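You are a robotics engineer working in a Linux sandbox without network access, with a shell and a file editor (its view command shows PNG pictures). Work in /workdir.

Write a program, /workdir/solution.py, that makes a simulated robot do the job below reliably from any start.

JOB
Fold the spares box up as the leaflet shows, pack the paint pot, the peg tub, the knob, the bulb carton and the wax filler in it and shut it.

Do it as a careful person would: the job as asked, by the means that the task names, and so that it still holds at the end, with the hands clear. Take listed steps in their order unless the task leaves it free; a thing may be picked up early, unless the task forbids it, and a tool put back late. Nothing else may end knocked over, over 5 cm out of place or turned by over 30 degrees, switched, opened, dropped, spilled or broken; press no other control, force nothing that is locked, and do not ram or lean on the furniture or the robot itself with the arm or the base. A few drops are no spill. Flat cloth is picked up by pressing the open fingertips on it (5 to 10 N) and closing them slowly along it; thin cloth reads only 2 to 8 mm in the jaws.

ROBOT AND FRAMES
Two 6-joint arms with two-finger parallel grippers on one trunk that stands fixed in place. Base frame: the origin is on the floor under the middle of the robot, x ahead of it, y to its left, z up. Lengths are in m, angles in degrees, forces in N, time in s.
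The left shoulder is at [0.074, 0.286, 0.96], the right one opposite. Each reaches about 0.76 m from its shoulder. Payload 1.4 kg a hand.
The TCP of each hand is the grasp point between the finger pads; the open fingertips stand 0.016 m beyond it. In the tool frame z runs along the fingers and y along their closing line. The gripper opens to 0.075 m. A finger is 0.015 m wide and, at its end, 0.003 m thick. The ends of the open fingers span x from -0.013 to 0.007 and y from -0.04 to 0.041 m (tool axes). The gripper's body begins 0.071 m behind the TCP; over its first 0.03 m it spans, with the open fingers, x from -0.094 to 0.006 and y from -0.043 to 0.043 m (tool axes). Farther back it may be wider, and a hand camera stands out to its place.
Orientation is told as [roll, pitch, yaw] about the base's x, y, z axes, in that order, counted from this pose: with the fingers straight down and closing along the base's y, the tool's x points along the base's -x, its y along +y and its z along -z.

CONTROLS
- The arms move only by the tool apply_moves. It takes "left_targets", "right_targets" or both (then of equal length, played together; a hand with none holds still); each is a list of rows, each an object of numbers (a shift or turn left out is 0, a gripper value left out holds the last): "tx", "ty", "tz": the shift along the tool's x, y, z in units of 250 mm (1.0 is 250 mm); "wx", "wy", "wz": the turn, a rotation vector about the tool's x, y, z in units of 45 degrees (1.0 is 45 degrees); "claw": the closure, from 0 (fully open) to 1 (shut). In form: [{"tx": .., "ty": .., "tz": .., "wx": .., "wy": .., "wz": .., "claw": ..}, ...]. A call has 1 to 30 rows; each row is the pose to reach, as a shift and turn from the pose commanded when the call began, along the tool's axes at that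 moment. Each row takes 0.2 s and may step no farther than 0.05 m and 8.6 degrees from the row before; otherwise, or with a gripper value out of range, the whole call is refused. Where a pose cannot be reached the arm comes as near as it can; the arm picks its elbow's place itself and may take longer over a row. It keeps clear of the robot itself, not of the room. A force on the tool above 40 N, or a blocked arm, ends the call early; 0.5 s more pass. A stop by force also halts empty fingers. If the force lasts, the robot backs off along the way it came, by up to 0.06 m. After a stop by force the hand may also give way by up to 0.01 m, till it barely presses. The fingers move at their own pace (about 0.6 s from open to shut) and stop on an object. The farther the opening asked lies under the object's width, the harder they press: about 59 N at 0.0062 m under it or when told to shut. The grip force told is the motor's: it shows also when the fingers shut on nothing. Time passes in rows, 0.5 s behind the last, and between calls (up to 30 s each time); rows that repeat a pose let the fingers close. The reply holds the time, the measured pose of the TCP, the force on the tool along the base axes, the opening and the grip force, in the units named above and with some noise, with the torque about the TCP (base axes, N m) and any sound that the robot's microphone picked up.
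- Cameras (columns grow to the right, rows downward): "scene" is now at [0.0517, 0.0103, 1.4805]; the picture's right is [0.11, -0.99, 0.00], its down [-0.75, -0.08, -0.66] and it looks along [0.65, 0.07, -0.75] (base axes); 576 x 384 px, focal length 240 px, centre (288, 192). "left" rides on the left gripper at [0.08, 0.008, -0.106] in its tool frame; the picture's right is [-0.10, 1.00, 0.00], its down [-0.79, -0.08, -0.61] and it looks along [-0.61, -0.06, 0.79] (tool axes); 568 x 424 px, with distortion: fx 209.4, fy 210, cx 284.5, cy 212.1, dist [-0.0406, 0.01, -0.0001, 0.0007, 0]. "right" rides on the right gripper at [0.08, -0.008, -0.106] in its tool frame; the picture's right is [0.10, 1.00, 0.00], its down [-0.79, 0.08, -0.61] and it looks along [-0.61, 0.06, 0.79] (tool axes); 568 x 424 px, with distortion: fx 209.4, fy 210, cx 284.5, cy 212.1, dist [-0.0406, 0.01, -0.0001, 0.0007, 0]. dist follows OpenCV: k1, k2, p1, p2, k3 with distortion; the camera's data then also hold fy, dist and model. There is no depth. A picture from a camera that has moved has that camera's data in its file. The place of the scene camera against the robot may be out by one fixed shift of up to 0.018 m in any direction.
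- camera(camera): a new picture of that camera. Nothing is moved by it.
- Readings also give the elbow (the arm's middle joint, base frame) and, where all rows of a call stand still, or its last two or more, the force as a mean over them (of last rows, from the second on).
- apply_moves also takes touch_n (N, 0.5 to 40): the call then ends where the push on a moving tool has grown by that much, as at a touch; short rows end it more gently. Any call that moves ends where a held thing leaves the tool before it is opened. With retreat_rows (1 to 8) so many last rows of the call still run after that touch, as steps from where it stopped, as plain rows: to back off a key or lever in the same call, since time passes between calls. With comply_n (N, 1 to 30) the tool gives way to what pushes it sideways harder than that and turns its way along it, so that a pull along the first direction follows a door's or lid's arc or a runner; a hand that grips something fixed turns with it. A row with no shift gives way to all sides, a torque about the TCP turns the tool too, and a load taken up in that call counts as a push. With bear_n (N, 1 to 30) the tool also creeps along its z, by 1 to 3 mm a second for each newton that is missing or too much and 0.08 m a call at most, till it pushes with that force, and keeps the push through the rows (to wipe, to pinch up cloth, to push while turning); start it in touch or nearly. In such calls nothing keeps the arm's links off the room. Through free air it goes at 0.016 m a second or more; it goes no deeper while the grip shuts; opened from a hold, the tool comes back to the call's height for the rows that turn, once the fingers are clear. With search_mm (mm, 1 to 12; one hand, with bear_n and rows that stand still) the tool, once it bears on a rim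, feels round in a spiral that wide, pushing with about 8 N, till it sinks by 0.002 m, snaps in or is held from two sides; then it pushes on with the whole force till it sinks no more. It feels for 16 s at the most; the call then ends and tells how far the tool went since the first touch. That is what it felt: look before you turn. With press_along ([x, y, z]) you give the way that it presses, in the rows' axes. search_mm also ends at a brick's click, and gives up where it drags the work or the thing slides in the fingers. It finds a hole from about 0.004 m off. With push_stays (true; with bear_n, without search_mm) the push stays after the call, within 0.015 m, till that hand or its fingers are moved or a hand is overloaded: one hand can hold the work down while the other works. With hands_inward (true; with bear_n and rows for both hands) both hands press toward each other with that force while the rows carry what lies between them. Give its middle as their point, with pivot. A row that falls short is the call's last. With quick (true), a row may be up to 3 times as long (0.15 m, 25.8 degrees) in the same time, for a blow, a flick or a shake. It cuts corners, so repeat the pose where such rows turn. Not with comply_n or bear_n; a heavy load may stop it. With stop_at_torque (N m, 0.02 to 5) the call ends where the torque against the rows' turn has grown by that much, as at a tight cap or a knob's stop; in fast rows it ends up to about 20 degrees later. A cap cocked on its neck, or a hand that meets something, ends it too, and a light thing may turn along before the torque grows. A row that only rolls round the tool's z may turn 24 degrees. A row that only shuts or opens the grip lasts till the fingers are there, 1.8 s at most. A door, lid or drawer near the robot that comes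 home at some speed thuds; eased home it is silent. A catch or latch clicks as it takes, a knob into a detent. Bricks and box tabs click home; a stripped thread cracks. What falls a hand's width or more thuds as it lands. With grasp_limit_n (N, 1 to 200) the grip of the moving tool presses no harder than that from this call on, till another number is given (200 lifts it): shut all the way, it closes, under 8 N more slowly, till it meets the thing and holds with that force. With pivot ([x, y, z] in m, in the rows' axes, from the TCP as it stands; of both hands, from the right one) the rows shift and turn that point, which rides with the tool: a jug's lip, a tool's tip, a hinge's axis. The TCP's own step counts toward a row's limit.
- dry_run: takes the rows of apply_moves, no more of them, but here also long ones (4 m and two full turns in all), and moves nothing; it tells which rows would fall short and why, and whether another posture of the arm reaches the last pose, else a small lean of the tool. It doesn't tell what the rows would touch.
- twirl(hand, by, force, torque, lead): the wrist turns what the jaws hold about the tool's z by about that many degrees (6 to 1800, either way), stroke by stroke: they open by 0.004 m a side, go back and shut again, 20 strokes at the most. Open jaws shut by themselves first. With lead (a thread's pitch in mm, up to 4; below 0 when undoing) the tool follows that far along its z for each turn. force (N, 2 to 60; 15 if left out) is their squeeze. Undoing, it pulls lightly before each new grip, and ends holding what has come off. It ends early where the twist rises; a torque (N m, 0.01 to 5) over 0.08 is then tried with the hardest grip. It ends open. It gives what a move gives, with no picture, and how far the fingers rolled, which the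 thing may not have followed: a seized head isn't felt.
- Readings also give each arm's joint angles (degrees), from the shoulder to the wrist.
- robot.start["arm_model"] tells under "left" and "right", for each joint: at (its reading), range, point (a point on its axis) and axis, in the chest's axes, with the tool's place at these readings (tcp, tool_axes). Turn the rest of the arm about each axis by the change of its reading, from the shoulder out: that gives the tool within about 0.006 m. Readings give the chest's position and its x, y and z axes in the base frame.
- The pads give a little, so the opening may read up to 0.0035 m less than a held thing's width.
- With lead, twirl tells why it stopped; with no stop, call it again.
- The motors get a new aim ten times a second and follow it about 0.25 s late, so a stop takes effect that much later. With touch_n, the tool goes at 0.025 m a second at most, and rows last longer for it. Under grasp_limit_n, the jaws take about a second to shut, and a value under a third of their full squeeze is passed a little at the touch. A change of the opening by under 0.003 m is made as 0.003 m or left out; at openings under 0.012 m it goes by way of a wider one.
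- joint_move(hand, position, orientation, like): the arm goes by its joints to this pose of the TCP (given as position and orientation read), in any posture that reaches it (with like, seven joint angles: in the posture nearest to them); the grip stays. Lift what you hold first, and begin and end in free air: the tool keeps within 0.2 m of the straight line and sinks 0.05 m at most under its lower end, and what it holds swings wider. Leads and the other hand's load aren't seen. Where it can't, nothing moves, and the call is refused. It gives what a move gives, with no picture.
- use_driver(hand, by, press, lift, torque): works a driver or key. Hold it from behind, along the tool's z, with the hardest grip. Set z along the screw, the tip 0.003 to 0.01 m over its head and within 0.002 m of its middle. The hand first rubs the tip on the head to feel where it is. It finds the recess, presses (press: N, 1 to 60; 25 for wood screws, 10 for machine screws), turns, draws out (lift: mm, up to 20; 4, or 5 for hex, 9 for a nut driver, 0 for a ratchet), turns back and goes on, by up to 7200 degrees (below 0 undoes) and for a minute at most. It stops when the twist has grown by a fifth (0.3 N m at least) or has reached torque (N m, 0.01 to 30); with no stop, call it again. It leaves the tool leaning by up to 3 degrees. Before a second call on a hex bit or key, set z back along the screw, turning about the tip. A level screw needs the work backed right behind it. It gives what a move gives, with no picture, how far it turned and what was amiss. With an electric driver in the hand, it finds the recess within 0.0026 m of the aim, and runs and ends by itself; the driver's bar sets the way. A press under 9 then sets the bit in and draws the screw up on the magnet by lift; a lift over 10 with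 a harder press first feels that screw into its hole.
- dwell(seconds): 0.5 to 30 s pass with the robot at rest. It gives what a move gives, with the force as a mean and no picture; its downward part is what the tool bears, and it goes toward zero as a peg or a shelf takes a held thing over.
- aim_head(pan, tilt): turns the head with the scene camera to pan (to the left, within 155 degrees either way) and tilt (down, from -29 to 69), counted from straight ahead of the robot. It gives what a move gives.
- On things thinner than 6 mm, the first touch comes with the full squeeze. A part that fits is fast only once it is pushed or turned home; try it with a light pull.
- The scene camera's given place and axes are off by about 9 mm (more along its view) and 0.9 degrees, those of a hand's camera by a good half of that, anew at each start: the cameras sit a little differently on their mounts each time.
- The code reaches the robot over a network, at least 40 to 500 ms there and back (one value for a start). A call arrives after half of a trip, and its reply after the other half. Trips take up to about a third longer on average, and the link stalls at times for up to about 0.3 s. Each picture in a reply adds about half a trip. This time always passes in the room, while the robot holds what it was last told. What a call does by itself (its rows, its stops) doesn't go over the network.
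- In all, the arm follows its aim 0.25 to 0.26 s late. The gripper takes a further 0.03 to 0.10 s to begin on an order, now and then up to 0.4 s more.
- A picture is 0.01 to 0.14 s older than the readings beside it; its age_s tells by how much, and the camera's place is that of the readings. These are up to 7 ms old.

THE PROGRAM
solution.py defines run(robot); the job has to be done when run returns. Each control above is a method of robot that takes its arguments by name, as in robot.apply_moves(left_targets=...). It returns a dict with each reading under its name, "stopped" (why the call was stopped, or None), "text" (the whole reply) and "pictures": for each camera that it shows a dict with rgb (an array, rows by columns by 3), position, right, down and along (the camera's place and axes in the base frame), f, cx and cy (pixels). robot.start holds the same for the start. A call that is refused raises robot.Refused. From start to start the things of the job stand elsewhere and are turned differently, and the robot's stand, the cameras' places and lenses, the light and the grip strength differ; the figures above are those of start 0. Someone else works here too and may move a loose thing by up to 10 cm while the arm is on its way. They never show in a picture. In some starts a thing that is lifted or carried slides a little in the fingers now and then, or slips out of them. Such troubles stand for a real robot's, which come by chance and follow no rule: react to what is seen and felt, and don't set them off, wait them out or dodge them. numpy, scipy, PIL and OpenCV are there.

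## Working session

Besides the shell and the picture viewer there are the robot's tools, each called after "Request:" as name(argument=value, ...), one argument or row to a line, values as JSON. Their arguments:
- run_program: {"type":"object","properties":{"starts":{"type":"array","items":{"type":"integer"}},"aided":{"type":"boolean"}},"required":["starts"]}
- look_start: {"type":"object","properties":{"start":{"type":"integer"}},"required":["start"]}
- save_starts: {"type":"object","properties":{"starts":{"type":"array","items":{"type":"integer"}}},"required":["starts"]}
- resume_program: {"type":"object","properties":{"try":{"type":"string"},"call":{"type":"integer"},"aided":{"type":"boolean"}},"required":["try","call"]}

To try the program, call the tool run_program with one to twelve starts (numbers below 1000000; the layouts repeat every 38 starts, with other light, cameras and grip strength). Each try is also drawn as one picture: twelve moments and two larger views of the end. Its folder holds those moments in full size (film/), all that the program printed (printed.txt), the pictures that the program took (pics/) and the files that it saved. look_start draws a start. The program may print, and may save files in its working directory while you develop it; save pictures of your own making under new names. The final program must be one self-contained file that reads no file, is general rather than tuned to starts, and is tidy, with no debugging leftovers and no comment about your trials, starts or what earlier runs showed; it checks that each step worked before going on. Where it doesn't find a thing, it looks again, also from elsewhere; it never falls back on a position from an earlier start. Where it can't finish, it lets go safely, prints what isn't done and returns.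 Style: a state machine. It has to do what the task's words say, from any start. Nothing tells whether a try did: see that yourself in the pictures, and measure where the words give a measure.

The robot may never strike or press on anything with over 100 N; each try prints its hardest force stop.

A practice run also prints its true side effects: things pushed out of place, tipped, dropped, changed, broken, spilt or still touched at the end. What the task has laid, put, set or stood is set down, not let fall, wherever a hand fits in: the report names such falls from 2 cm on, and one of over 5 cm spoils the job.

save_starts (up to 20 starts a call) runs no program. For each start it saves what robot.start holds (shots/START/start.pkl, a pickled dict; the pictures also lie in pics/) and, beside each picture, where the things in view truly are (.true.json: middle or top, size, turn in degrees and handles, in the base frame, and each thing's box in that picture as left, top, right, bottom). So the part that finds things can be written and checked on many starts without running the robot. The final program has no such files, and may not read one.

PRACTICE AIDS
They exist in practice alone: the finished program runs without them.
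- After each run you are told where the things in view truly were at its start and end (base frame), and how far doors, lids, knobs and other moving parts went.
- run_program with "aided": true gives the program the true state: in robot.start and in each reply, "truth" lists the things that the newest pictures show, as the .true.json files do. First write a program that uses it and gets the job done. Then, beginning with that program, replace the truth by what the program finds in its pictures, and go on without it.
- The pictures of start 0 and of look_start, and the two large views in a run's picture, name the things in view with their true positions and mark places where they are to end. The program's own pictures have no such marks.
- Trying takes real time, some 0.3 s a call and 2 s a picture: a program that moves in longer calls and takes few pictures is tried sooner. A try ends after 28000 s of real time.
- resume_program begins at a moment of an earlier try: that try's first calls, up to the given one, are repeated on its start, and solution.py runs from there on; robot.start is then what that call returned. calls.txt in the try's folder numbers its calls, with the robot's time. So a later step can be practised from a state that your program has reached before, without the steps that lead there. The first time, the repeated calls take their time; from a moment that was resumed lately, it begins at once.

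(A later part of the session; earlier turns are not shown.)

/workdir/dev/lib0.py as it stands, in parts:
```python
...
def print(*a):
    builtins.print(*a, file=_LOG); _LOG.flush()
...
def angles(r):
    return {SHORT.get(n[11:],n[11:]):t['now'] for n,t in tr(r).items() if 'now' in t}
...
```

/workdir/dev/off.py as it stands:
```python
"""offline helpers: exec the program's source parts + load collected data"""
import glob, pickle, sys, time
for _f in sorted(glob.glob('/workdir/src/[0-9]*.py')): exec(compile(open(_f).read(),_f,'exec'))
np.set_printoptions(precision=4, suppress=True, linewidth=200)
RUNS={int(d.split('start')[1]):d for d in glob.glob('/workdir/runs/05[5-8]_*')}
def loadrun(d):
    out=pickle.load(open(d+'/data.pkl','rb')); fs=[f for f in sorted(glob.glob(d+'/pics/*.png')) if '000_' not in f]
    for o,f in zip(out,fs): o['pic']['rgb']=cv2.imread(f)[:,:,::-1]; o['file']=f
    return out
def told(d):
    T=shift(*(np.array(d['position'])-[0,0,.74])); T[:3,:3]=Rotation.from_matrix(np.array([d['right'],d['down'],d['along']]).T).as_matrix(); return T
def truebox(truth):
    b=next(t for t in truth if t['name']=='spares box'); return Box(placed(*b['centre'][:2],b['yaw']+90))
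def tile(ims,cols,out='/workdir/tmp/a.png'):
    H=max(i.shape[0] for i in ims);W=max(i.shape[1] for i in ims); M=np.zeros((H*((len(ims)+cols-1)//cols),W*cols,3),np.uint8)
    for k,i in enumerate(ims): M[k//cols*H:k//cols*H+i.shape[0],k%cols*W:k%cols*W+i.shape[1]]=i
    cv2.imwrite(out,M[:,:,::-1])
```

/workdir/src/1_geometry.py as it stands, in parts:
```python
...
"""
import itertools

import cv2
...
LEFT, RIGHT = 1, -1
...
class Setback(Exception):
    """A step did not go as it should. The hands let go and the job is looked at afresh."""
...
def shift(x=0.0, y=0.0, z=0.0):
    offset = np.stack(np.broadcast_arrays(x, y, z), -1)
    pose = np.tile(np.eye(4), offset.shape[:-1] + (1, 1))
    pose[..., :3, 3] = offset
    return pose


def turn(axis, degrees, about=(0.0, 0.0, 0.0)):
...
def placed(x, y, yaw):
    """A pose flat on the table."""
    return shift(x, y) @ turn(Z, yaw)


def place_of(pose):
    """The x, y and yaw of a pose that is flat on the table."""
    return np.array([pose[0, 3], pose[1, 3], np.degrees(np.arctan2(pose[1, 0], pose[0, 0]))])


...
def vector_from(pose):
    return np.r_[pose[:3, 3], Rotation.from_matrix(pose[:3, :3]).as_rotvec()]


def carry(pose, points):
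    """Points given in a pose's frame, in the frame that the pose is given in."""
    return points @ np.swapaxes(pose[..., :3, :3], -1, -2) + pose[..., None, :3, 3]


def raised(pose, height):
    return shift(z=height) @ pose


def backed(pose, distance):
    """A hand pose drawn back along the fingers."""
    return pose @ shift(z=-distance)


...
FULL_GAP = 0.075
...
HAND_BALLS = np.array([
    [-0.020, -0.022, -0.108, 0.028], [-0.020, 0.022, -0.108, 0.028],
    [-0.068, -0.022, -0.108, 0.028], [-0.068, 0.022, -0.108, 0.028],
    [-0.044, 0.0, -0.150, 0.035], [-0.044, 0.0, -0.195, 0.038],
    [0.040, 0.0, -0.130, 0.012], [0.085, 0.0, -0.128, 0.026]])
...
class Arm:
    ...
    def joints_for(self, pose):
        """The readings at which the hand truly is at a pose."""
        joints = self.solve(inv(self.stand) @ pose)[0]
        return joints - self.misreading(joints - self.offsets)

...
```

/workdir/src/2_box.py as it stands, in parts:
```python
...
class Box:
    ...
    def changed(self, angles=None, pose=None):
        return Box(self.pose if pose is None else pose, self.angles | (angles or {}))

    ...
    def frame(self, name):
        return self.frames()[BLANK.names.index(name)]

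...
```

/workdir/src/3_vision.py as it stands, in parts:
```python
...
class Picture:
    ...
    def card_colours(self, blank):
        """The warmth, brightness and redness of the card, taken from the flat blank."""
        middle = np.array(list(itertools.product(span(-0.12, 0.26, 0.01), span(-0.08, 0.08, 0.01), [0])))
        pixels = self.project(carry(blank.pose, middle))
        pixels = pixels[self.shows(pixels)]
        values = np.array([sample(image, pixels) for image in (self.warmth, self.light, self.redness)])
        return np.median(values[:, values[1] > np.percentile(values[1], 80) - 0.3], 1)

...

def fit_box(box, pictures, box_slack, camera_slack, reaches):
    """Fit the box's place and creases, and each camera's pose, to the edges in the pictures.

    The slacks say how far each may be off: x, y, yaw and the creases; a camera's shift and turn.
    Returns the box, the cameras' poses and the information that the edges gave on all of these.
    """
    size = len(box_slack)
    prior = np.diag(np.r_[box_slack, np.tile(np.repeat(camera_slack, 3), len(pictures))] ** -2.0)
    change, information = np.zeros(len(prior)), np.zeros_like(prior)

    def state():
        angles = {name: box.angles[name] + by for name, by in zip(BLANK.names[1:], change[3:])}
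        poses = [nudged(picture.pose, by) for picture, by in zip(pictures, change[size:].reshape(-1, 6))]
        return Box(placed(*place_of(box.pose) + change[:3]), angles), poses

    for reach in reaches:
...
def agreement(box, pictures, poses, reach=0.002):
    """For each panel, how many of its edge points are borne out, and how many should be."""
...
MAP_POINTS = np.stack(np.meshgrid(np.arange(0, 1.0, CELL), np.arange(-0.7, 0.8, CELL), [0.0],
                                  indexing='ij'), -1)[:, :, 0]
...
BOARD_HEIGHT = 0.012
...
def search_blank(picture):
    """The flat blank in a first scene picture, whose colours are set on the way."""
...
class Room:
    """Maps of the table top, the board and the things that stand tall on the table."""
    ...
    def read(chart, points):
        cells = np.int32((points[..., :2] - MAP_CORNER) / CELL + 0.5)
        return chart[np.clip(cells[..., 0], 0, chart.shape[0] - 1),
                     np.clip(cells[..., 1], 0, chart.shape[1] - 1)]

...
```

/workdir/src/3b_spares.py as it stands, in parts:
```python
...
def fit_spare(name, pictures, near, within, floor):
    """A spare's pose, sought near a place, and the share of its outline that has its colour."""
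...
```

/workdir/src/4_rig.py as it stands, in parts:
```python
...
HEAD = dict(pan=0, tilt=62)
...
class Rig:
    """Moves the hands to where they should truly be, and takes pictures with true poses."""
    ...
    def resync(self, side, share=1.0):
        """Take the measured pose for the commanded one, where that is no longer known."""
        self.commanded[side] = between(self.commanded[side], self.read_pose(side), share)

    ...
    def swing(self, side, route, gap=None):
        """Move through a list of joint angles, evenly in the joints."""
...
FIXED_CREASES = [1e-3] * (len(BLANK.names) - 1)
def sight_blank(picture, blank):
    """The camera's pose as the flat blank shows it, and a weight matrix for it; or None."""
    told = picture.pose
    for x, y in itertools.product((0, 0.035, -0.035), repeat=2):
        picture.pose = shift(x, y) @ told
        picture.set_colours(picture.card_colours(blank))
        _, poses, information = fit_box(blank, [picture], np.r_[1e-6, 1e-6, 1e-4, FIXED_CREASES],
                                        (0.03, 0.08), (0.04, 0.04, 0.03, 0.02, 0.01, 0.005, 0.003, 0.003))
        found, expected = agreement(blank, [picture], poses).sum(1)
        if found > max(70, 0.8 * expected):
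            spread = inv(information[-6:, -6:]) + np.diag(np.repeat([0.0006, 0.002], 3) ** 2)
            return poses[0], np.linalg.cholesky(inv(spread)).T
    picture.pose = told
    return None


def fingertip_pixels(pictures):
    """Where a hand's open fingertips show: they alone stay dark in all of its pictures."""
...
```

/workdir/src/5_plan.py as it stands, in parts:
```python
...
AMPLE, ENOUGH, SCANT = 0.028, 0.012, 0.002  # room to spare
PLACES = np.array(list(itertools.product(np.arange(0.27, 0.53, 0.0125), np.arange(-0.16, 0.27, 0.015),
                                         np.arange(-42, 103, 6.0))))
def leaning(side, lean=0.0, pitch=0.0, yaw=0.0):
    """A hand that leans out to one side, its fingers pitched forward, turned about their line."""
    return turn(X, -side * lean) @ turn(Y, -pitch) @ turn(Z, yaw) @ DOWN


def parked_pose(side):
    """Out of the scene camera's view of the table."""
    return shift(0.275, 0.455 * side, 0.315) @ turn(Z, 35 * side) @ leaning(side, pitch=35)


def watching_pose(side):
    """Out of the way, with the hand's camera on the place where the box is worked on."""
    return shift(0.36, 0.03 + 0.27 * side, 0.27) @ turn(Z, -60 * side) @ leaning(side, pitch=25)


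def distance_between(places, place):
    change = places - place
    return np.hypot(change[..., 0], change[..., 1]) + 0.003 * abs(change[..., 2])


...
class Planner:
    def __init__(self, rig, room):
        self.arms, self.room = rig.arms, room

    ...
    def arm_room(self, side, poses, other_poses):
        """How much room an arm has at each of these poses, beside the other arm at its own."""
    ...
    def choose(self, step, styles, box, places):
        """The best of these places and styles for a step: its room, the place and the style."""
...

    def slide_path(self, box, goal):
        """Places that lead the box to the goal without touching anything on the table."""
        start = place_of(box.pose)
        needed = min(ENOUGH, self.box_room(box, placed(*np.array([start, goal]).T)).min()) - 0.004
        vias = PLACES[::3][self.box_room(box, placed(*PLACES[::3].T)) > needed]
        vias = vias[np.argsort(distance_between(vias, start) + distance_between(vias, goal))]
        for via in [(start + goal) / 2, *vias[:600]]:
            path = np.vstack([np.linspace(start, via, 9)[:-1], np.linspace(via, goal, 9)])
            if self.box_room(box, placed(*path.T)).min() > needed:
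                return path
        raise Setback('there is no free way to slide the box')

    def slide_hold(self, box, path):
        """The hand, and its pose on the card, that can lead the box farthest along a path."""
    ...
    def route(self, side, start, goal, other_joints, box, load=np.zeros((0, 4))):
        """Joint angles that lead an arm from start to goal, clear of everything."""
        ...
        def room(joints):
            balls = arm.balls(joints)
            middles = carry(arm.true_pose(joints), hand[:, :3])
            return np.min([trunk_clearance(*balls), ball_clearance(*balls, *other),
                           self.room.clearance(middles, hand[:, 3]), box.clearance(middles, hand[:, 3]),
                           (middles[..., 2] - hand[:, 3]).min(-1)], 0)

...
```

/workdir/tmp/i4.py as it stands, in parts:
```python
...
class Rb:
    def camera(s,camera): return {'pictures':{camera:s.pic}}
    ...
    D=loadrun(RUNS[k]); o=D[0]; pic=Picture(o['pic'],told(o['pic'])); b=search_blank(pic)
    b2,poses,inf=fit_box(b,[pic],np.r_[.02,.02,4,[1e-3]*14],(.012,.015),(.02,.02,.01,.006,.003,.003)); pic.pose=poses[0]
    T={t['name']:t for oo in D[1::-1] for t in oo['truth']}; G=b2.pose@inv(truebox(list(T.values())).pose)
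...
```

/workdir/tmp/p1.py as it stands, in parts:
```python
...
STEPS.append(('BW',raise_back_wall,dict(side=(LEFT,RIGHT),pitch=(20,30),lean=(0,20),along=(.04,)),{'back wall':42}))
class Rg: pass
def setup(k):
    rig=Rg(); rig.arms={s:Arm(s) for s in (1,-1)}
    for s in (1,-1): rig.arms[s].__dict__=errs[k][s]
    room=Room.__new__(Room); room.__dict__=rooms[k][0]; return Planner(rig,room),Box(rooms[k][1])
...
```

View /workdir/tmp/a.png

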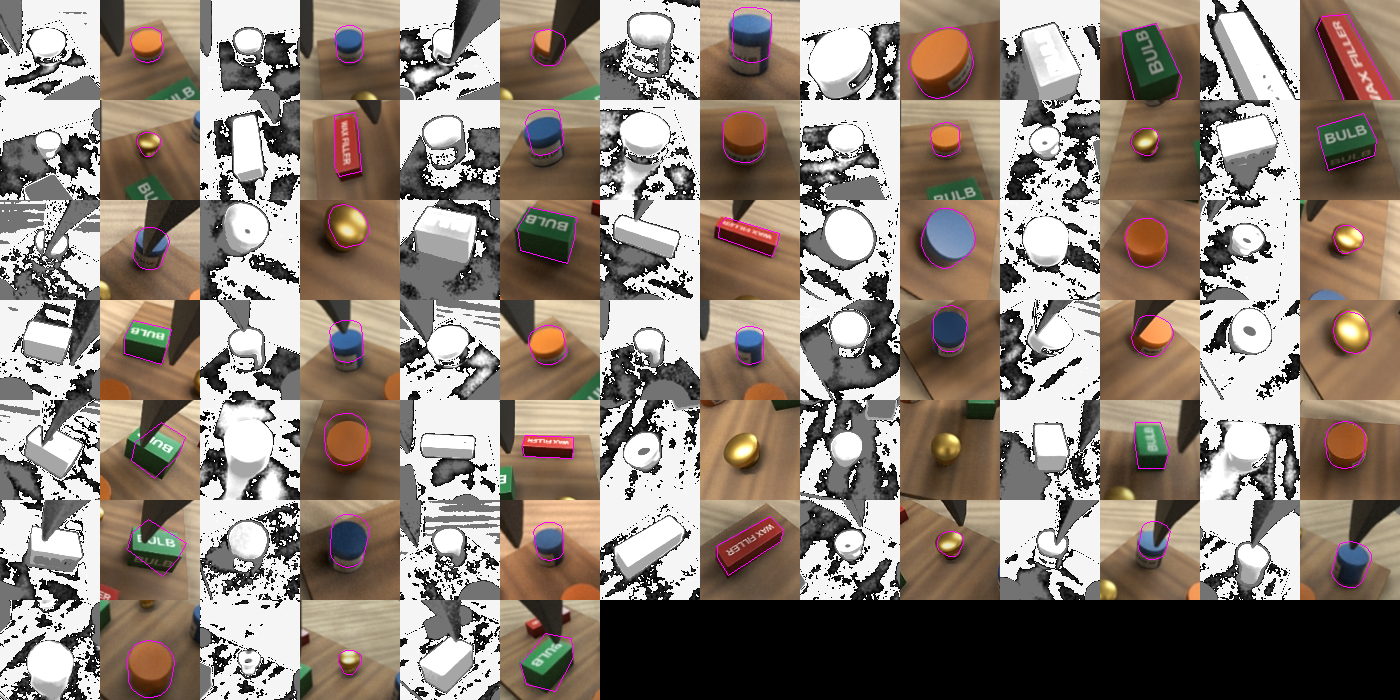

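```bash
cd /workdir; python3 - <<'E'
s=open('src/3_vision.py').read()
s=s.replace('''def fit_box(box, pictures, box_slack, camera_slack, reaches):''','''def fit_box(box, pictures, box_slack, camera_slacks, reaches):''')
s=s.replace('''    The slacks say how far each may be off: x, y, yaw and the creases; a camera's shift and turn.''','''    The slacks say how far each may be off: x, y, yaw and the creases; each camera's shift and turn.''')
s=s.replace('''np.tile(np.repeat(camera_slack, 3), len(pictures))] ** -2.0)''','''np.repeat(camera_slacks, 3)] ** -2.0)''')
open('src/3_vision.py','w').write(s)
E
cat > src/7_performer.py <<'E'
# ---------------------------------------------------------------------------------------------
# Carrying the steps out
# ---------------------------------------------------------------------------------------------

OWN_CAMERA, OTHER_CAMERA = (0.0007, 0.002), (0.003, 0.006)  # slack of a camera's shift and turn


class Performer:
    """Carries steps out with the rig, and keeps track of the box."""

    def __init__(self, rig, planner, box):
        self.rig, self.planner, self.box = rig, planner, box

    def angle(self, name):
        return self.box.angles[name]

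    def expect(self, angles):
        self.box = self.box.changed(angles)

    def move(self, side, poses, gap=None, step=0.02):
        self.rig.move(side, self.box.pose @ np.array(poses), gap, step)

    def travel(self, side, pose, gap=None, **load):
        """Take a hand through free air to a pose in the work frame."""
        rig, arm = self.rig, self.rig.arms[side]
        if arm.reach(pose)[1] < -0.004:
            raise Setback(f'the {arm.name} hand cannot reach')
        rig.swing(side, self.planner.route(side, rig.joints(side), arm.joints_for(pose),
                                           rig.joints(-side), self.box, **load), gap)

    def reach(self, side, pose, gap):
        self.travel(side, self.box.pose @ pose, gap)

    def leave(self, side):
        if norm(vector_from(inv(self.rig.pose(side)) @ watching_pose(side))) > 0.06:
            self.travel(side, watching_pose(side), FULL_GAP)

    def tip(self, side):
        return (inv(self.box.pose) @ self.rig.pose(side))[:3, 3]

    def table_offset(self, side, pose):
        """Press lightly on the table, and tell how much higher than in this pose the hand stays."""
        self.move(side, [raised(pose, -0.005)] * 2, step=0.005)
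        return np.clip(self.tip(side)[2] - pose[2, 3], -0.002, 0.008)

    def wait(self, seconds):
        self.rig.wait(seconds)

    def jaws(self, side, gap, force=200):
        self.rig.jaws(side, gap, force)

    def grip(self, side, reads):
        gap = self.rig.jaws(side, 0.0)
        if not reads[0] < gap < reads[1]:
            raise Setback(f'the jaws read {gap * 1000:.0f} mm where they should hold the card')

    def press(self, side, force):
        self.rig.press(side, force)

    def let_up(self, side):
        self.rig.resync(side)
        self.rig.move(side, [backed(self.rig.pose(side), 0.09)])
        self.rig.resync(side)

    def track(self, pictures, slacks, place_slack, crease_slack, reaches):
        """Fit the box to pictures. Returns the cameras' poses and how well the edges agree."""
        creases = [crease_slack if self.angle(name) > 3 else crease_slack / 5 for name in BLANK.names[1:]]
        self.box, poses, _ = fit_box(self.box, pictures, np.r_[place_slack, creases], slacks, reaches)
        found, expected = agreement(self.box, pictures, poses).sum(1)
        return poses, found / max(expected, 1)

    def look(self, side):
        """Find the box again as this hand sees it, just before the hand goes for it."""
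        before = place_of(self.box.pose)
        pictures = [self.rig.picture(side), self.rig.picture()]
        agreed = self.track(pictures, (OWN_CAMERA, OTHER_CAMERA), (0.006, 0.006, 2), 5,
                            (0.012, 0.008, 0.005, 0.003, 0.003))[1]
        if agreed < 0.55 or distance_between(place_of(self.box.pose), before) > 0.03:
            raise Setback('the box is not where it was')

    def inspect(self, doubtful=()):
        """With both hands clear, find the box and how far these creases are folded."""
        for side in (LEFT, RIGHT):
            self.leave(side)
        pictures = [self.rig.picture(side) for side in (None, LEFT, RIGHT)]
        slacks = [OTHER_CAMERA] * 3
        self.track(pictures, slacks, (0.02, 0.02, 6), 8, (0.03, 0.02, 0.012, 0.006, 0.003))

    def slide(self, goal):
        """Slide the box towards a place with open fingertips, as far as one hand can."""
        side, hold, path = self.planner.slide_hold(self.box, self.planner.slide_path(self.box, goal))
        self.reach(side, raised(hold, 0.075), FULL_GAP)
        self.look(side)
        path += (place_of(self.box.pose) - path[0]) * np.linspace(1, 0, len(path))[:, None]
        self.move(side, [raised(hold, 0.01)])
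        pressed = raised(hold, self.table_offset(side, hold) - 0.007)
        self.rig.move(side, placed(*path.T) @ pressed, step=0.015)
        aim = path[-1].copy()
        for _ in range(2):  # the arm lags as it drags
            aim += np.clip(path[-1] - place_of(self.rig.pose(side) @ inv(hold)),
                           [-0.015, -0.015, -5], [0.015, 0.015, 5])
            self.rig.move(side, [placed(*aim) @ pressed] * 2)
        self.box = self.box.changed(pose=placed(*place_of(self.rig.pose(side) @ inv(hold))))
        self.move(side, [hold, raised(hold, 0.075)])


E
cat > src/9_job.py <<'E'
# ---------------------------------------------------------------------------------------------
# The job as a state machine: each state is a method that returns the next one
# ---------------------------------------------------------------------------------------------

Fold = collections.namedtuple('Fold', 'least step styles')
HELPER_PITCHES = (15, 0, 30)
FOLDS = {f'{name} side': Fold({f'{name} side': 62}, partial(fold_side, side=side),
                              dict(pitch=(20, 30, 10), helper_pitch=HELPER_PITCHES))
         for side, name in SIDE_NAME.items()}
FOLDS |= {f'{name} {end} ear': Fold({f'{name} {end} ear': 60}, partial(fold_ear, side=side, end=end),
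                                    dict(askew=(45,), pitch=(0, 10, -10, 20, -20), helper_pitch=(20,)))
          for side, name in SIDE_NAME.items() for end in ('front', 'back')}
FOLDS['front wall'] = Fold({'front wall': 25}, raise_front_wall,
                           dict(side=(LEFT, RIGHT), slide=(0.09, 0.05, 0.12), pitch=(-15,)))
FOLDS['inner wall'] = Fold({'front wall': 80, 'wall top': 60, 'inner wall': 75}, roll_front_wall,
                           dict(side=(RIGHT, LEFT), lean=(0, 10), helper_pitch=(0, -15, 15)))
FOLDS |= {name: Fold({name: least}, partial(fold_lid_flap, name=name),
                     dict(pitch=(30, 38, 20), lean=(0, 20), along=(0.035,)))
          for name, least in (('lid flap', 75), ('left lid wing', 75), ('right lid wing', 75))}
FOLDS['back wall'] = Fold({'back wall': 25}, raise_back_wall,
                          dict(side=(LEFT, RIGHT), pitch=(20, 30), lean=(0, 20), along=(0.04,)))
MOST_TRIES, MOST_SETBACKS = 4, 25


class Job:
    def __init__(self, robot):
        self.rig = Rig(robot)
        self.room = self.planner = self.do = self.task = self.style = None
        self.tries = collections.Counter()

    def run(self, state):
        while state:
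            try:
                state = state()
            except Setback as setback:
                print(f'Setback: {setback}.')
                self.tries['setbacks'] += 1
                state = self.recover if self.tries['setbacks'] < MOST_SETBACKS else self.give_up

    def survey(self):
        """Clear the view, and find the blank, the table's edges and what else stands there."""
        rig = self.rig
        for side, arm in rig.arms.items():
            x, y, _ = rig.pose(side)[:3, 3]
            lifted = (shift(max(x, 0.3), y, 0.3) @ turn(Z, np.degrees(np.arctan2(y - arm.foot[1], 0.25)))
                      @ leaning(side, pitch=30))
            rig.swing(side, [arm.joints_for(pose) for pose in (lifted, parked_pose(side))], FULL_GAP)
        rig.reading = rig.robot.aim_head(**HEAD)
        rig.scene_error, rig.colours = np.eye(4), {}
        picture = rig.picture()
        blank, poses, _ = fit_box(search_blank(picture), [picture], np.r_[0.02, 0.02, 4, FIXED_CREASES],
                                  [(0.012, 0.015)], (0.02, 0.02, 0.01, 0.006, 0.003, 0.003))
        found, expected = agreement(blank, [picture], poses).sum(1)
        if found < max(60, 0.7 * expected):
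            raise Setback('the flat blank is not to be seen')
        rig.scene_error, picture.pose = inv(picture.pose) @ poses[0], poses[0]
        rig.colours[None] = picture.card_colours(blank)
        self.room = Room(picture, blank)
        board = MAP_POINTS[self.room.board].mean(0)
        self.room.spares = np.array([fit_spare(name, [picture], board, 0.17, BOARD_HEIGHT)[0][:3, 3]
                                     for name in SPARES])
        self.planner = Planner(rig, self.room)
        self.do = Performer(rig, self.planner, blank)
        return self.calibrate

    def calibrate(self):
        """Let each hand see the blank from all sides, to learn where the hands truly are."""
        rig, blank, sightings, fingertips = self.rig, self.do.box, [], {}
        for side in rig.arms:
            pictures = []
            for pose in self.planner.calibration_views(side, blank):
                self.do.travel(side, pose, FULL_GAP)
                pictures.append(rig.picture(side))
                sighting = sight_blank(pictures[-1], blank)
                if sighting:
                    sightings.append((side, pictures[-1], *sighting))
                    if sum(seen[0] == side for seen in sightings) == 1:
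                        calibrate(rig, sightings, fingertips)
            self.do.travel(side, parked_pose(side))
            colours = [picture.colours for by, picture, *_ in sightings if by == side]
            if len(colours) < 5:
                raise Setback('the blank was not seen often enough')
            fingertips[side], rig.colours[side] = fingertip_pixels(pictures), np.median(colours, 0)
        picture = rig.picture()
        found, expected = agreement(blank, [picture], [picture.pose]).sum(1)
        if found < 0.7 * expected:
            raise Setback('the blank was moved')
        calibrate(rig, sightings, fingertips)
        self.task = 'left side'
        return self.inspect

    def inspect(self):
        """See how far the job has got, and take up the first thing that is not done."""
        self.do.inspect(FOLDS[self.task].least if self.task in FOLDS else ())
        for self.task, fold in FOLDS.items():
            if any(self.do.angle(name) < least for name, least in fold.least.items()):
                return self.position
        return None

    def position(self):
        """Slide the box to where both arms can do the next fold."""
        fold, box = FOLDS[self.task], self.do.box
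        room, _, self.style = self.planner.choose(fold.step, fold.styles, box, place_of(box.pose)[None])
        if room < ENOUGH:
            best, place, _ = self.planner.choose(fold.step, fold.styles, box, PLACES)
            if best > room + 0.005 and self.tries[self.task, 'slide'] < 6:
                self.tries[self.task, 'slide'] += 1
                self.do.slide(place)
                self.do.inspect()
                return self.position
        return self.fold

    def fold(self):
        self.tries[self.task] += 1
        if self.style is None or self.tries[self.task] > MOST_TRIES:
            return self.give_up
        FOLDS[self.task].step(self.do, **self.style)
        return self.inspect

    def recover(self):
        """Let go of everything and draw back."""
        for side in self.rig.arms:
            self.rig.resync(side)
            if self.rig.pose(side)[2, 3] < 0.12:
                self.rig.jaws(side, max(self.rig.gap(side), 0.025))
                self.rig.move(side, [raised(backed(self.rig.pose(side), 0.03), 0.05)])
        return self.inspect if self.task else self.survey

    def give_up(self):
        print(f'Not done: {self.task}.')


def run(robot):
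    job = Job(robot)
    job.run(job.survey)
E
python3 - <<'E'
s=open('/workdir/src/1_geometry.py').read()
s=s.replace("import itertools\n","import collections\nimport itertools\nfrom functools import partial\n")
open('/workdir/src/1_geometry.py','w').write(s)
s=open('/workdir/src/4_rig.py').read()
s=s.replace("(0.03, 0.08), (0.04,","[(0.03, 0.08)], (0.04,")
open('/workdir/src/4_rig.py','w').write(s)
s=open('/workdir/src/5_plan.py').read()
s=s.replace('''    def slide_path(self''','''    def calibration_views(self, side, blank, count=8):
        """Hand poses, as unlike as may be, from which the hand's camera sees most of the blank."""
        arm = self.arms[side]
        x, y, z, lean, pitch, yaw = np.random.default_rng(0).uniform(
            [0.25, -0.15, 0.09, -50, -10, -100], [0.52, 0.28, 0.22, 50, 45, 100], (6000, 6)).T
        poses = np.concatenate([[raised(watching_pose(side), 0.0), shift(0.36, 0.15 * side, 0.28) @ leaning(side, pitch=25)],
                                shift(x, y, z) @ leaning(side, lean, pitch, yaw)])
        marks = carry(blank.pose, np.array(list(itertools.product((-0.17, -0.07, 0.07, 0.26), (-0.12, 0.12), [0]))))
        right, down, along = np.moveaxis(carry(inv(poses @ self.camera_seats[side]), marks), -1, 0)
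        seen = ((abs(right) < 1.25 * along) & (abs(down) < 0.95 * along)).sum(-1)
        good = ((seen >= 7) & (self.arm_room(side, poses, parked_pose(-side)) > 0.035)
                & (carry(poses, HAND_BALLS[:, :3])[..., 2].min(-1) > 0.11))
        good[:2] = True
        poses = poses[good]
        joints, chosen = arm.reach(poses)[0], [1, 0]
        apart = norm((joints[:, None] - joints) * [1.5, 1.5, 1.5, 1, 1, 0.7], axis=-1)
        while len(chosen) < count:
            chosen.append(apart[chosen].min(0).argmax())
        tour = [chosen.pop(0)]
        while chosen:
            tour.append(chosen.pop(apart[tour[-1], chosen].argmin()))
        return poses[tour]

    def slide_path(self''')
s=s.replace("self.arms, self.room = rig.arms, room","self.arms, self.camera_seats, self.room = rig.arms, rig.camera_seats, room")
open('/workdir/src/5_plan.py','w').write(s)
E
sed -i 's/(.012,.015),/[(.012,.015)],/' tmp/i4.py tmp/k2.py tmp/i3.py
sed -i 's/class Rg: pass/class Rg: camera_seats=Rig(type("R",(),dict(start=pickle.load(open("shots\/0\/start.pkl","rb"))))).camera_seats/' tmp/p1.py
ls runs/058_start27/pics | head; cat runs/058_start27/printed.txt | head
```

```text
000_left.json
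000_left.png
000_right.json
000_right.png
000_scene.json
000_scene.png
004_scene.json
004_scene.png
006_scene.json
006_scene.png
```

```bash
cd /workdir; cat > dev/patch.py <<'E'
# ======================= DEV PATCH =======================
import builtins, pickle, time, base64, zlib, traceback
_LOG=open('log.txt','w')
def print(*a): builtins.print(*a,file=_LOG); _LOG.flush()
SHORT={'left side':'LS','right side':'RS','left front ear':'LFE','right front ear':'RFE','left back ear':'LBE','right back ear':'RBE','front wall':'FW','wall top':'WT','inner wall':'IW','back wall':'BW','lid':'LID','lid flap':'TK','left lid wing':'LW','right lid wing':'RW'}
class D: n=0; truth={}; G=None; looks=[]; job=None; last={}; t=0
class Proxy:
    def __init__(s,r): s._r=r; s.start=r.start; s.Refused=r.Refused
    def __getattr__(s,k):
        f=getattr(s._r,k)
        def g(**kw):
            D.n+=1; r=f(**kw); D.t=r.get('t',D.t)
            if k=='camera':
                for t in r.get('truth') or []: D.truth[t['name']]=dict(t,call=D.n)
                r['pictures'][kw['camera']]['call']=D.n
            else:
                x=[l for l in r['text'].split('\n') if l.strip() and not l.startswith(('left_','right_','chest','head','t:','left joints','right joints','stopped in'))]
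                if r.get('stopped') or x: print('  #%d'%D.n,k,r.get('stopped') or '',' / '.join(x)[:260])
            return r
        return g
def true_box(since):
    T={k:v for k,v in D.truth.items() if v['call']>since}
    if 'spares box' not in T: return None,{},0
    b=T['spares box']; A=[(0,0)]; B=[b['centre'][:2]]
    for n,p in (('left side',(0,.1065)),('right side',(0,-.1065)),('front wall',(-.0766,0)),('back wall',(.0766,0))):
        if 'spares box '+n in T: A.append(p); B.append(T['spares box '+n]['pivot'][:2])
    A,B=np.array(A),np.array(B); yaw=b['yaw']+90
    if len(A)>2 and b['tilt']<3:
        a,c=A-A.mean(0),B-B.mean(0); yaw=np.degrees(np.arctan2((a[:,0]*c[:,1]-a[:,1]*c[:,0]).sum(),(a*c).sum()))
    P=placed(0,0,yaw); P[:2,3]=B.mean(0)-P[:2,:2]@A.mean(0)
    return (P if D.G is None else D.G@P),{k[11:]:v['now'] for k,v in T.items() if 'now' in v},b['tilt']
def fp(p): return '(%.3f %.3f %.1f)'%tuple(place_of(p))
def snap(tag=''):
    n=D.n; D.job.rig.robot.camera(camera='scene'); P,A,tilt=true_box(n)
    ch={k:v for k,v in A.items() if abs(v-D.last.get(k,0))>.9}; D.last.update(ch)
    mv=P is not None and distance_between(place_of(P),D.last.get('P',np.zeros(3)))>.002
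    if mv: D.last['P']=place_of(P)
    print('  #%d'%D.n,tag,fp(P) if mv else '','tilt %d'%tilt if tilt else '',' '.join('%s=%.0f'%(SHORT[k],v) for k,v in ch.items()))
_pic=Rig.picture
def picture(self,side=None):
    p=_pic(self,side); p.call=D.n; p.side=side; return p
Rig.picture=picture
def watch(name):
    f=getattr(Performer,name)
    def g(self,*a,**k):
        before=self.box; n=D.n; pics=[]; op=self.rig.picture; err=None; t0=time.process_time()
        self.rig.picture=lambda side=None:(pics.append(op(side)),pics[-1])[1]
        try: out=f(self,*a,**k)
        except Setback as e: err=e; out=None
        finally: del self.rig.picture
        if not pics:
            if err: raise err
            return out
        P,A,tilt=true_box(pics[0].call-1)
        D.looks.append(dict(kind=name,args=a,before=(before.pose,before.angles),after=(self.box.pose,self.box.angles),truth=(P,A,tilt),hands={s:(self.rig.pose(s),self.rig.gap(s),self.rig.joints(s)) for s in (1,-1)},
            pics=[dict(call=p.call,side=p.side,pose=p.pose,colours=p.colours,f=p.focal[0],fy=p.focal[1],cx=p.centre[0],cy=p.centre[1],dist=p.distortion) for p in pics]))
        pickle.dump(D.looks,open('looks.pkl','wb'))
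        if P is None: print(' %s #%d'%(name,D.n),fp(self.box.pose),' '.join('%s=%.0f'%(SHORT[k],v) for k,v in self.box.angles.items() if k!='floor' and abs(v-before.angles[k])>3),err or '')
        else:
            d=(place_of(self.box.pose)-place_of(P))*[1e3,1e3,1]
            print(' %s #%d'%(name,D.n),fp(P),'err %.0f %.0f %.1f'%tuple(d),'tilt %d'%tilt if tilt else '',' '.join('%s=%.0f%s'%(SHORT[k],v,'(%+.0f)'%(self.box.angles[k]-v) if abs(self.box.angles[k]-v)>3 else '') for k,v in A.items() if abs(v-D.last.get(k,0))>2 or abs(self.box.angles[k]-v)>5),err or '')
            D.last.update(A); D.last['P']=place_of(P)
            if OPT.get('truth'):
                self.box=Box(P if OPT['truth']>1 or err or abs(d).max()>6 else self.box.pose,before.angles|A); err=None
        if err: raise err
        return out
    setattr(Performer,name,g)
watch('look'); watch('inspect')
def trace(name):
    f=getattr(Performer,name)
    def g(self,side,*a,**k):
        try: return f(self,side,*a,**k)
        finally:
            if OPT.get('snap') and (OPT['snap']==1 or any(w in D.job.task for w in OPT['snap'].split(','))):
                r=self.rig; e=(inv(self.box.pose)@r.pose(side))[:3,3]-(inv(self.box.pose)@r.aim(side))[:3,3]; fr=traceback.extract_stack()[-2]
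                snap('%s %s:%d %s lag%s g%.0f F%s'%(name,fr.name[:12],fr.lineno,'LR'[side<0],np.int32(np.round(e*1e3)),r.gap(side)*1e3,np.int32(r.reading[r.arms[side].name+'_contact_force'])))
    setattr(Performer,name,g)
for _n in ('move','grip','press'): trace(_n)
def save_state(job,state):
    r=job.rig; S=dict(state=state,n=D.n,G=D.G,rig={k:v for k,v in r.__dict__.items() if k not in('robot','reading','arms','picture')},arms={s:a.__dict__ for s,a in r.arms.items()},room=job.room.__dict__,box=(job.do.box.pose,job.do.box.angles),
        job={k:v for k,v in job.__dict__.items() if k not in('rig','room','planner','do')})
    open('state_%03d.pkl'%D.n,'wb').write(zlib.compress(pickle.dumps(S)))
def stage(name):
    f=getattr(Job,name)
    def g(self):
        if name in('position','inspect','fold') or name.startswith(('pack','shut','pick')): save_state(self,name)
        if name in ('fold',): print('== %s #%d t=%.0f'%(self.task,D.n,D.t),fp(self.do.box.pose),self.style)
        elif name not in('inspect','position'): print('== %s #%d t=%.0f'%(name,D.n,D.t))
        if name=='position' and OPT.get('until')==self.task: return None
        out=f(self)
        if name=='survey':
            P=true_box(0)[0]
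            if P is not None: D.G=None; D.G=self.do.box.pose@inv(true_box(0)[0]); print('gauge',fp(D.G))
        return out
    g.__name__=name; setattr(Job,name,g)
for _n in [k for k,v in vars(Job).items() if callable(v) and v.__code__.co_argcount==1]: stage(_n)
_ch=Planner.choose
def choose(self,step,styles,box,places):
    r=_ch(self,step,styles,box,places)
    if len(places)>1 or r[0]<ENOUGH: print('  choose',len(places),'room %.0f'%(r[0]*1e3),np.round(r[1],3),*(r[2] or {}).values())
    return r
Planner.choose=choose
MOST_SETBACKS=OPT.get('setbacks',MOST_SETBACKS)
def run(robot):
    try:
        if STATE:
            S=pickle.loads(zlib.decompress(base64.b64decode(STATE))); job=D.job=Job.__new__(Job); r=job.rig=Rig.__new__(Rig); r.robot=Proxy(robot); r.__dict__.update(S['rig']); r.arms={s:Arm(s) for s in (1,-1)}
            for s in r.arms: r.arms[s].__dict__.update(S['arms'][s])
            D.G=S['G']; D.n=S['n']; r.wait(.5); job.room=Room.__new__(Room); job.room.__dict__=S['room']; job.planner=Planner(r,job.room); job.do=Performer(r,job.planner,Box(*S['box'])); job.__dict__.update(S['job']); job.tries['setbacks']=0
            if 'experiment' in globals(): return experiment(job,job.do,r)
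            job.run(getattr(job,OPT.get('state',S['state'])))
        else:
            job=D.job=Job(Proxy(robot)); job.run(job.survey)
    except Exception: print(traceback.format_exc()[-1500:])
    finally: print('END #%d t=%.0f cpu=%.0f'%(D.n,D.t,time.process_time()))
E
cat > dev/build <<'E'
#!/usr/bin/env python3
"""dev/build [final] [key=value ...] [resume=RUN:CALL] [exp=file]"""
import sys,glob,base64
src=''.join(open(f).read() for f in sorted(glob.glob('/workdir/src/[0-9]*.py')))
if sys.argv[1:]!=['final']:
    opt={k:(int(v) if v.lstrip('-').isdigit() else v) for k,v in (a.split('=') for a in sys.argv[1:])}; st=''
    if 'resume' in opt:
        r,c=opt['resume'].split(':'); f,=glob.glob('/workdir/runs/%s*/state_%03d.pkl'%(r,int(c))); st=base64.b64encode(open(f,'rb').read()).decode(); print(f)
    src+='\nOPT=%r\n'%opt+open('/workdir/dev/patch.py').read()+(open(opt['exp']).read() if 'exp' in opt else '')+'\nSTATE=%r\n'%st
compile(src,'s','exec'); open('/workdir/solution.py','w').write(src)
E
chmod +x dev/build
cat > dev/lg <<'E'
#!/bin/bash
for d in runs/$1*; do echo "--- $d"; sed -n "${2:-1},${3:-\$}p" $d/log.txt; done
E
dev/build truth=1 snap=1 setbacks=1 "until=left front ear"; cat > tmp/t1.py <<'E'
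exec(open('tmp/p1.py').read().split("if __name__")[0])
for k in (14,20,9):
    pl,box=setup(k)
    for s in (1,-1):
        t0=time.time(); V=pl.calibration_views(s,box); print(time.time()-t0); print(pl.arms[s].reach(V)[0].round(0)) if k==14 else 0
        t0=time.time(); r=pl.route(s,pl.arms[s].reach(V[3])[0],pl.arms[s].reach(V[4])[0],pl.arms[-s].reach(parked_pose(-s))[0],box); print(len(r),time.time()-t0)
    room,place,style=pl.choose(FOLDS['left side'].step,FOLDS['left side'].styles,box,PLACES); t0=time.time(); path=pl.slide_path(box,place); side,hold,p=pl.slide_hold(box,path); print(place_of(box.pose),place,side,len(p),len(path),hold[:3,3],time.time()-t0)
E
python3 tmp/t1.py
```

```text
0.14307808876037598
[[ 29.   1.  92.  65. 101.  26.]
 [ -9.   2.  92.  77.  67. -67.]
 [-27.  14. 138.  34.  38.  74.]
 [ 11.  -4. 161. -26.  74. -49.]
 [ 64. -24. 139.  39. 126. -32.]
 [ 55.   1. 142. -11.  97.  91.]
 [ 66.  43.  74.  74. 137. -35.]
 [ 19.  57.  53.  62.  56.  93.]]
1 0.010490655899047852
0.08728218078613281
[[ 32.   0.  92.  64. 102.  28.]
 [  8.  -5.  98.  68.  69. -52.]
 [ 31.   0. 149. -19.  74. -36.]
 [ 67. -11. 147. -10. 114.  93.]
 [  8. -17. 143.  34.  41. 100.]
 [ 14.  48.  54.  73.  47.  94.]
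 [ 68.  42.  67.  58. 115.  99.]
 [ 50.  58.  49.  71.  95. -51.]]
1 0.010176897048950195
[ 0.4028  0.0299 16.6922] [0.4075 0.035  6.    ] 1 17 17 [0.     0.     0.0028] 1.2326929569244385
0.08367085456848145
1 0.009925365447998047
0.07836580276489258
1 0.009667158126831055
[ 0.2759  0.116  42.3595] [ 0.445  0.185 36.   ] 1 17 17 [0.     0.     0.0028] 1.2133347988128662
0.08486604690551758
1 0.009793519973754883
0.08652424812316895
1 0.009885787963867188
[ 0.3295  0.2291 27.7267] [0.395 0.2   6.   ] 1 17 17 [0.     0.     0.0028] 1.221728801727295
```

Request:
run_program(
  starts=[14,1,9],
  aided=true,
)

```text
start 14: the program ran to its end; ended at 200 s after 133 calls; force stops 1, the hardest at 40 N; side effects: none; picture: runs/059_start14/film.png
truly, at the start (base frame, m): spares box middle [0.395, 0.037, 0.741], turned -74.0 degrees; paint pot middle [0.708, -0.201, 0.77], turned -90.0 degrees; spares box inside top [0.396, 0.037, 0.743], turned -74.0 degrees; peg tub middle [0.686, -0.285, 0.765], turned -90.0 degrees; knob middle [0.621, -0.201, 0.766], turned -90.0 degrees; bulb carton middle [0.591, -0.283, 0.768], turned -82.0 degrees; wax filler middle [0.518, -0.221, 0.762], turned -95.0 degrees; spares box wall top middle [0.272, 0.002, 0.741], turned to -0.0 degrees (shut 90.0, open 0.0); spares box front wall middle [0.298, 0.009, 0.741], turned to -0.0 degrees (shut 90.0, open 0.0); spares box inner wall middle [0.247, -0.006, 0.741], turned to 0.0 degrees (shut 90.0, open 0.0); spares box left front ear middle [0.26, 0.133, 0.741], turned to -0.0 degrees (shut 90.0, open 0.0); spares box right front ear middle [0.332, -0.116, 0.741], turned to -0.0 degrees (shut 90.0, open 0.0); spares box left side middle [0.358, 0.162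, 0.741], turned to 0.0 degrees (shut 90.0, open 0.0); spares box right side middle [0.431, -0.088, 0.741], turned to 0.0 degrees (shut 90.0, open 0.0); spares box back wall middle [0.491, 0.065, 0.741], turned to -0.0 degrees (shut 90.0, open 0.0); spares box left back ear middle [0.454, 0.189, 0.741], turned to 0.0 degrees (shut 90.0, open 0.0)
truly, at the end (base frame, m): spares box middle [0.427, 0.067, 0.742], turned -75.0 degrees; paint pot middle [0.708, -0.201, 0.77], turned -90.0 degrees; spares box inside top [0.428, 0.068, 0.743], turned -75.0 degrees; peg tub middle [0.686, -0.285, 0.765], turned -90.0 degrees; knob middle [0.621, -0.201, 0.766], turned -90.0 degrees; bulb carton middle [0.591, -0.283, 0.768], turned -82.0 degrees; wax filler middle [0.518, -0.221, 0.762], turned -95.0 degrees; spares box left side middle [0.394, 0.193, 0.746], turned to 9.7 degrees (shut 90.0, open 0.0); spares box left front ear middle [0.295, 0.167, 0.746], turned to 0.1 degrees (shut 90.0, open 0.0); spares box back wall middle [0.524, 0.093, 0.742], turned to -0.0 degrees (shut 90.0, open 0.0); spares box front wall middle [0.33, 0.042, 0.742], turned to 0.8 degrees (shut 90.0, open 0.0); spares box right side middle [0.46, -0.059, 0.742], turned to 1.0 degrees (shut 90.0, open 0.0); spares box left back ear middle [0.491, 0.218, 0.746], turned to 0.3 degrees (shut 90.0, open 0.0); spares box wall top middle [0.304, 0.035, 0.742], turned to -0.0 degrees (shut 90.0, open 0.0); spares box inner wall middle [0.278, 0.029, 0.743], turned to -0.0 degrees (shut 90.0, open 0.0); spares box right back ear middle [0.556, -0.033, 0.742], turned to 0.0 degrees (shut 90.0, open 0.0)
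truly, parts that move: spares box wall top turns from 90 (shut) to 0 (open) degrees: -0 at the start, -0 to -0 on the way, -0 at the end; spares box front wall turns from 90 (shut) to 0 (open) degrees: -0 at the start, -0 to 2.3 on the way, 0.8 at the end; spares box inner wall turns from 90 (shut) to 0 (open) degrees: 0 at the start, 0 to 0 on the way, -0 at the end; spares box left front ear turns from 90 (shut) to 0 (open) degrees: -0 at the start, -0 to 0.1 on the way, 0.1 at the end; spares box right front ear turns from 90 (shut) to 0 (open) degrees: -0 at the start, -0 to -0 on the way, -0 at the end; spares box left side turns from 90 (shut) to 0 (open) degrees: 0 at the start, 0 to 39.2 on the way, 9.7 at the end; spares box right side turns from 90 (shut) to 0 (open) degrees: 0 at the start, 0 to 9.6 on the way, 1 at the end; spares box back wall turns from 90 (shut) to 0 (open) degrees: -0 at the start, -0 to 11.4 on the way, -0 at the end

start 1: the program ran to its end; ended at 321 s after 216 calls; force stops 0; side effects: none; picture: runs/059_start1/film.png
truly, at the start (base frame, m): spares box middle [0.437, 0.2, 0.741], turned -83.0 degrees; paint pot middle [0.531, -0.011, 0.77], turned -34.0 degrees; spares box inside top [0.439, 0.2, 0.743], turned -83.0 degrees; peg tub middle [0.588, -0.076, 0.765], turned -34.0 degrees; knob middle [0.482, -0.083, 0.766], turned -34.0 degrees; bulb carton middle [0.533, -0.154, 0.768], turned -26.0 degrees; wax filler middle [0.441, -0.18, 0.762], turned -39.0 degrees; spares box front wall middle [0.338, 0.187, 0.741], turned to -0.0 degrees (shut 90.0, open 0.0); spares box wall top middle [0.311, 0.184, 0.741], turned to -0.0 degrees (shut 90.0, open 0.0); spares box inner wall middle [0.285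, 0.181, 0.741], turned to 0.0 degrees (shut 90.0, open 0.0); spares box right front ear middle [0.352, 0.058, 0.741], turned to -0.0 degrees (shut 90.0, open 0.0); spares box left front ear middle [0.319, 0.316, 0.741], turned to -0.0 degrees (shut 90.0, open 0.0); spares box right side middle [0.454, 0.071, 0.741], turned to 0.0 degrees (shut 90.0, open 0.0); spares box left side middle [0.421, 0.329, 0.741], turned to 0.0 degrees (shut 90.0, open 0.0); spares box back wall middle [0.537, 0.213, 0.741], turned to -0.0 degrees (shut 90.0, open 0.0); spares board middle [0.514, -0.111, 0.746], turned -34.0 degrees
truly, at the end (base frame, m): spares box middle [0.344, 0.165, 0.742], turned -78.0 degrees; paint pot middle [0.531, -0.011, 0.77], turned -34.0 degrees; spares box inside top [0.345, 0.165, 0.743], turned -78.0 degrees; peg tub middle [0.588, -0.076, 0.765], turned -34.0 degrees; knob middle [0.482, -0.083, 0.766], turned -34.0 degrees; bulb carton middle [0.533, -0.154, 0.768], turned -26.0 degrees; wax filler middle [0.441, -0.18, 0.762], turned -39.0 degrees; spares box left back ear middle [0.418, 0.295, 0.764], turned to -1.4 degrees (shut 90.0, open 0.0); spares box left side middle [0.321, 0.274, 0.765], turned to 79.2 degrees (shut 90.0, open 0.0); spares box left front ear middle [0.22, 0.253, 0.765], turned to -0.9 degrees (shut 90.0, open 0.0); spares box back wall middle [0.442, 0.186, 0.742], turned to -0.0 degrees (shut 90.0, open 0.0); spares box left lid wing middle [0.513, 0.323, 0.742], turned to 0.2 degrees (shut 90.0, open 0.0); spares box lid middle [0.535, 0.205, 0.742], turned to 0.0 degrees (shut 90.0, open 0.0); spares box front wall middle [0.245, 0.144, 0.742], turned to 0.0 degrees (shut 90.0, open 0.0); spares board middle [0.514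, -0.111, 0.746], turned -34.0 degrees; spares box wall top middle [0.219, 0.139, 0.742], turned to -0.0 degrees (shut 90.0, open 0.0)
truly, parts that move: spares box front wall turns from 90 (shut) to 0 (open) degrees: -0 at the start, -0 to 2.6 on the way, 0 at the end; spares box wall top turns from 90 (shut) to 0 (open) degrees: -0 at the start, -0 to -0 on the way, -0 at the end; spares box inner wall turns from 90 (shut) to 0 (open) degrees: 0 at the start, 0 to 0 on the way, -0 at the end; spares box right front ear turns from 90 (shut) to 0 (open) degrees: -0 at the start, -0 to -0 on the way, -0 at the end; spares box left front ear turns from 90 (shut) to 0 (open) degrees: -0 at the start, -0.9 to 0.1 on the way, -0.9 at the end; spares box right side turns from 90 (shut) to 0 (open) degrees: 0 at the start, 0 to 7.4 on the way, 1.1 at the end; spares box left side turns from 90 (shut) to 0 (open) degrees: 0 at the start, 0 to 134.9 on the way, 79.2 at the end; spares box back wall turns from 90 (shut) to 0 (open) degrees: -0 at the start, -0 to 12.5 on the way, -0 at the end

start 9: the program ran to its end; ended at 228 s after 140 calls; force stops 0; side effects: none; picture: runs/059_start9/film.png
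truly, at the start (base frame, m): spares box middle [0.334, 0.22, 0.741], turned -62.0 degrees; paint pot middle [0.488, -0.136, 0.77], turned 99.0 degrees; spares box inside top [0.336, 0.221, 0.743], turned -62.0 degrees; peg tub middle [0.496, -0.049, 0.765], turned 99.0 degrees; knob middle [0.574, -0.122, 0.766], turned 99.0 degrees; bulb carton middle [0.59, -0.036, 0.768], turned 107.0 degrees; wax filler middle [0.672, -0.086, 0.762], turned 94.0 degrees; spares box front wall middle [0.245, 0.174, 0.741], turned to -0.0 degrees (shut 90.0, open 0.0); spares box wall top middle [0.221, 0.161, 0.741], turned to -0.0 degrees (shut 90.0, open 0.0); spares box inner wall middle [0.198, 0.149, 0.741], turned to -0.0 degrees (shut 90.0, open 0.0); spares box right front ear middle [0.303, 0.057, 0.741], turned to -0.0 degrees (shut 90.0, open 0.0); spares box right side middle [0.394, 0.105, 0.741], turned to 0.0 degrees (shut 90.0, open 0.0); spares box back wall middle [0.423, 0.266, 0.741], turned to -0.0 degrees (shut 90.0, open 0.0); spares box left front ear middle [0.183, 0.288, 0.741], turned to -0.0 degrees (shut 90.0, open 0.0); spares box left side middle [0.274, 0.335, 0.741], turned to 0.0 degrees (shut 90.0, open 0.0); spares box right back ear middle [0.483, 0.151, 0.741], turned to 0.0 degrees (shut 90.0, open 0.0)
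truly, at the end (base frame, m): spares box middle [0.385, 0.178, 0.742], turned -62.0 degrees; paint pot middle [0.488, -0.136, 0.77], turned 99.0 degrees; spares box inside top [0.387, 0.179, 0.743], turned -62.0 degrees; peg tub middle [0.496, -0.049, 0.765], turned 99.0 degrees; knob middle [0.574, -0.122, 0.766], turned 99.0 degrees; bulb carton middle [0.59, -0.036, 0.768], turned 107.0 degrees; wax filler middle [0.672, -0.086, 0.762], turned 94.0 degrees; spares box left side middle [0.324, 0.293, 0.742], turned to 0.0 degrees (shut 90.0, open 0.0); spares box left back ear middle [0.412, 0.34, 0.742], turned to 0.0 degrees (shut 90.0, open 0.0); spares box back wall middle [0.474, 0.226, 0.742], turned to -0.0 degrees (shut 90.0, open 0.0); spares box left front ear middle [0.234, 0.245, 0.742], turned to 0.0 degrees (shut 90.0, open 0.0); spares box left lid wing middle [0.503, 0.378, 0.742], turned to 0.0 degrees (shut 90.0, open 0.0); spares box front wall middle [0.297, 0.131, 0.742], turned to 0.0 degrees (shut 90.0, open 0.0); spares box lid middle [0.557, 0.271, 0.741], turned to -0.0 degrees (shut 90.0, open 0.0); spares box wall top middle [0.273, 0.118, 0.742], turned to -0.0 degrees (shut 90.0, open 0.0); spares box inner wall middle [0.25, 0.106, 0.742], turned to -0.0 degrees (shut 90.0, open 0.0)
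truly, parts that move: spares box front wall turns from 90 (shut) to 0 (open) degrees: -0 at the start, -0 to -0 on the way, 0 at the end; spares box wall top turns from 90 (shut) to 0 (open) degrees: -0 at the start, -0 to -0 on the way, -0 at the end; spares box inner wall turns from 90 (shut) to 0 (open) degrees: -0 at the start, -0 to -0 on the way, -0 at the end; spares box right front ear turns from 90 (shut) to 0 (open) degrees: -0 at the start, -0 to -0 on the way, 0 at the end; spares box right side turns from 90 (shut) to 0 (open) degrees: 0 at the start, 0 to 0 on the way, 0 at the end; spares box back wall turns from 90 (shut) to 0 (open) degrees: -0 at the start, -0 to -0 on the way, -0 at the end; spares box left front ear turns from 90 (shut) to 0 (open) degrees: -0 at the start, -0 to -0 on the way, 0 at the end; spares box left side turns from 90 (shut) to 0 (open) degrees: 0 at the start, 0 to 0 on the way, 0 at the end
```

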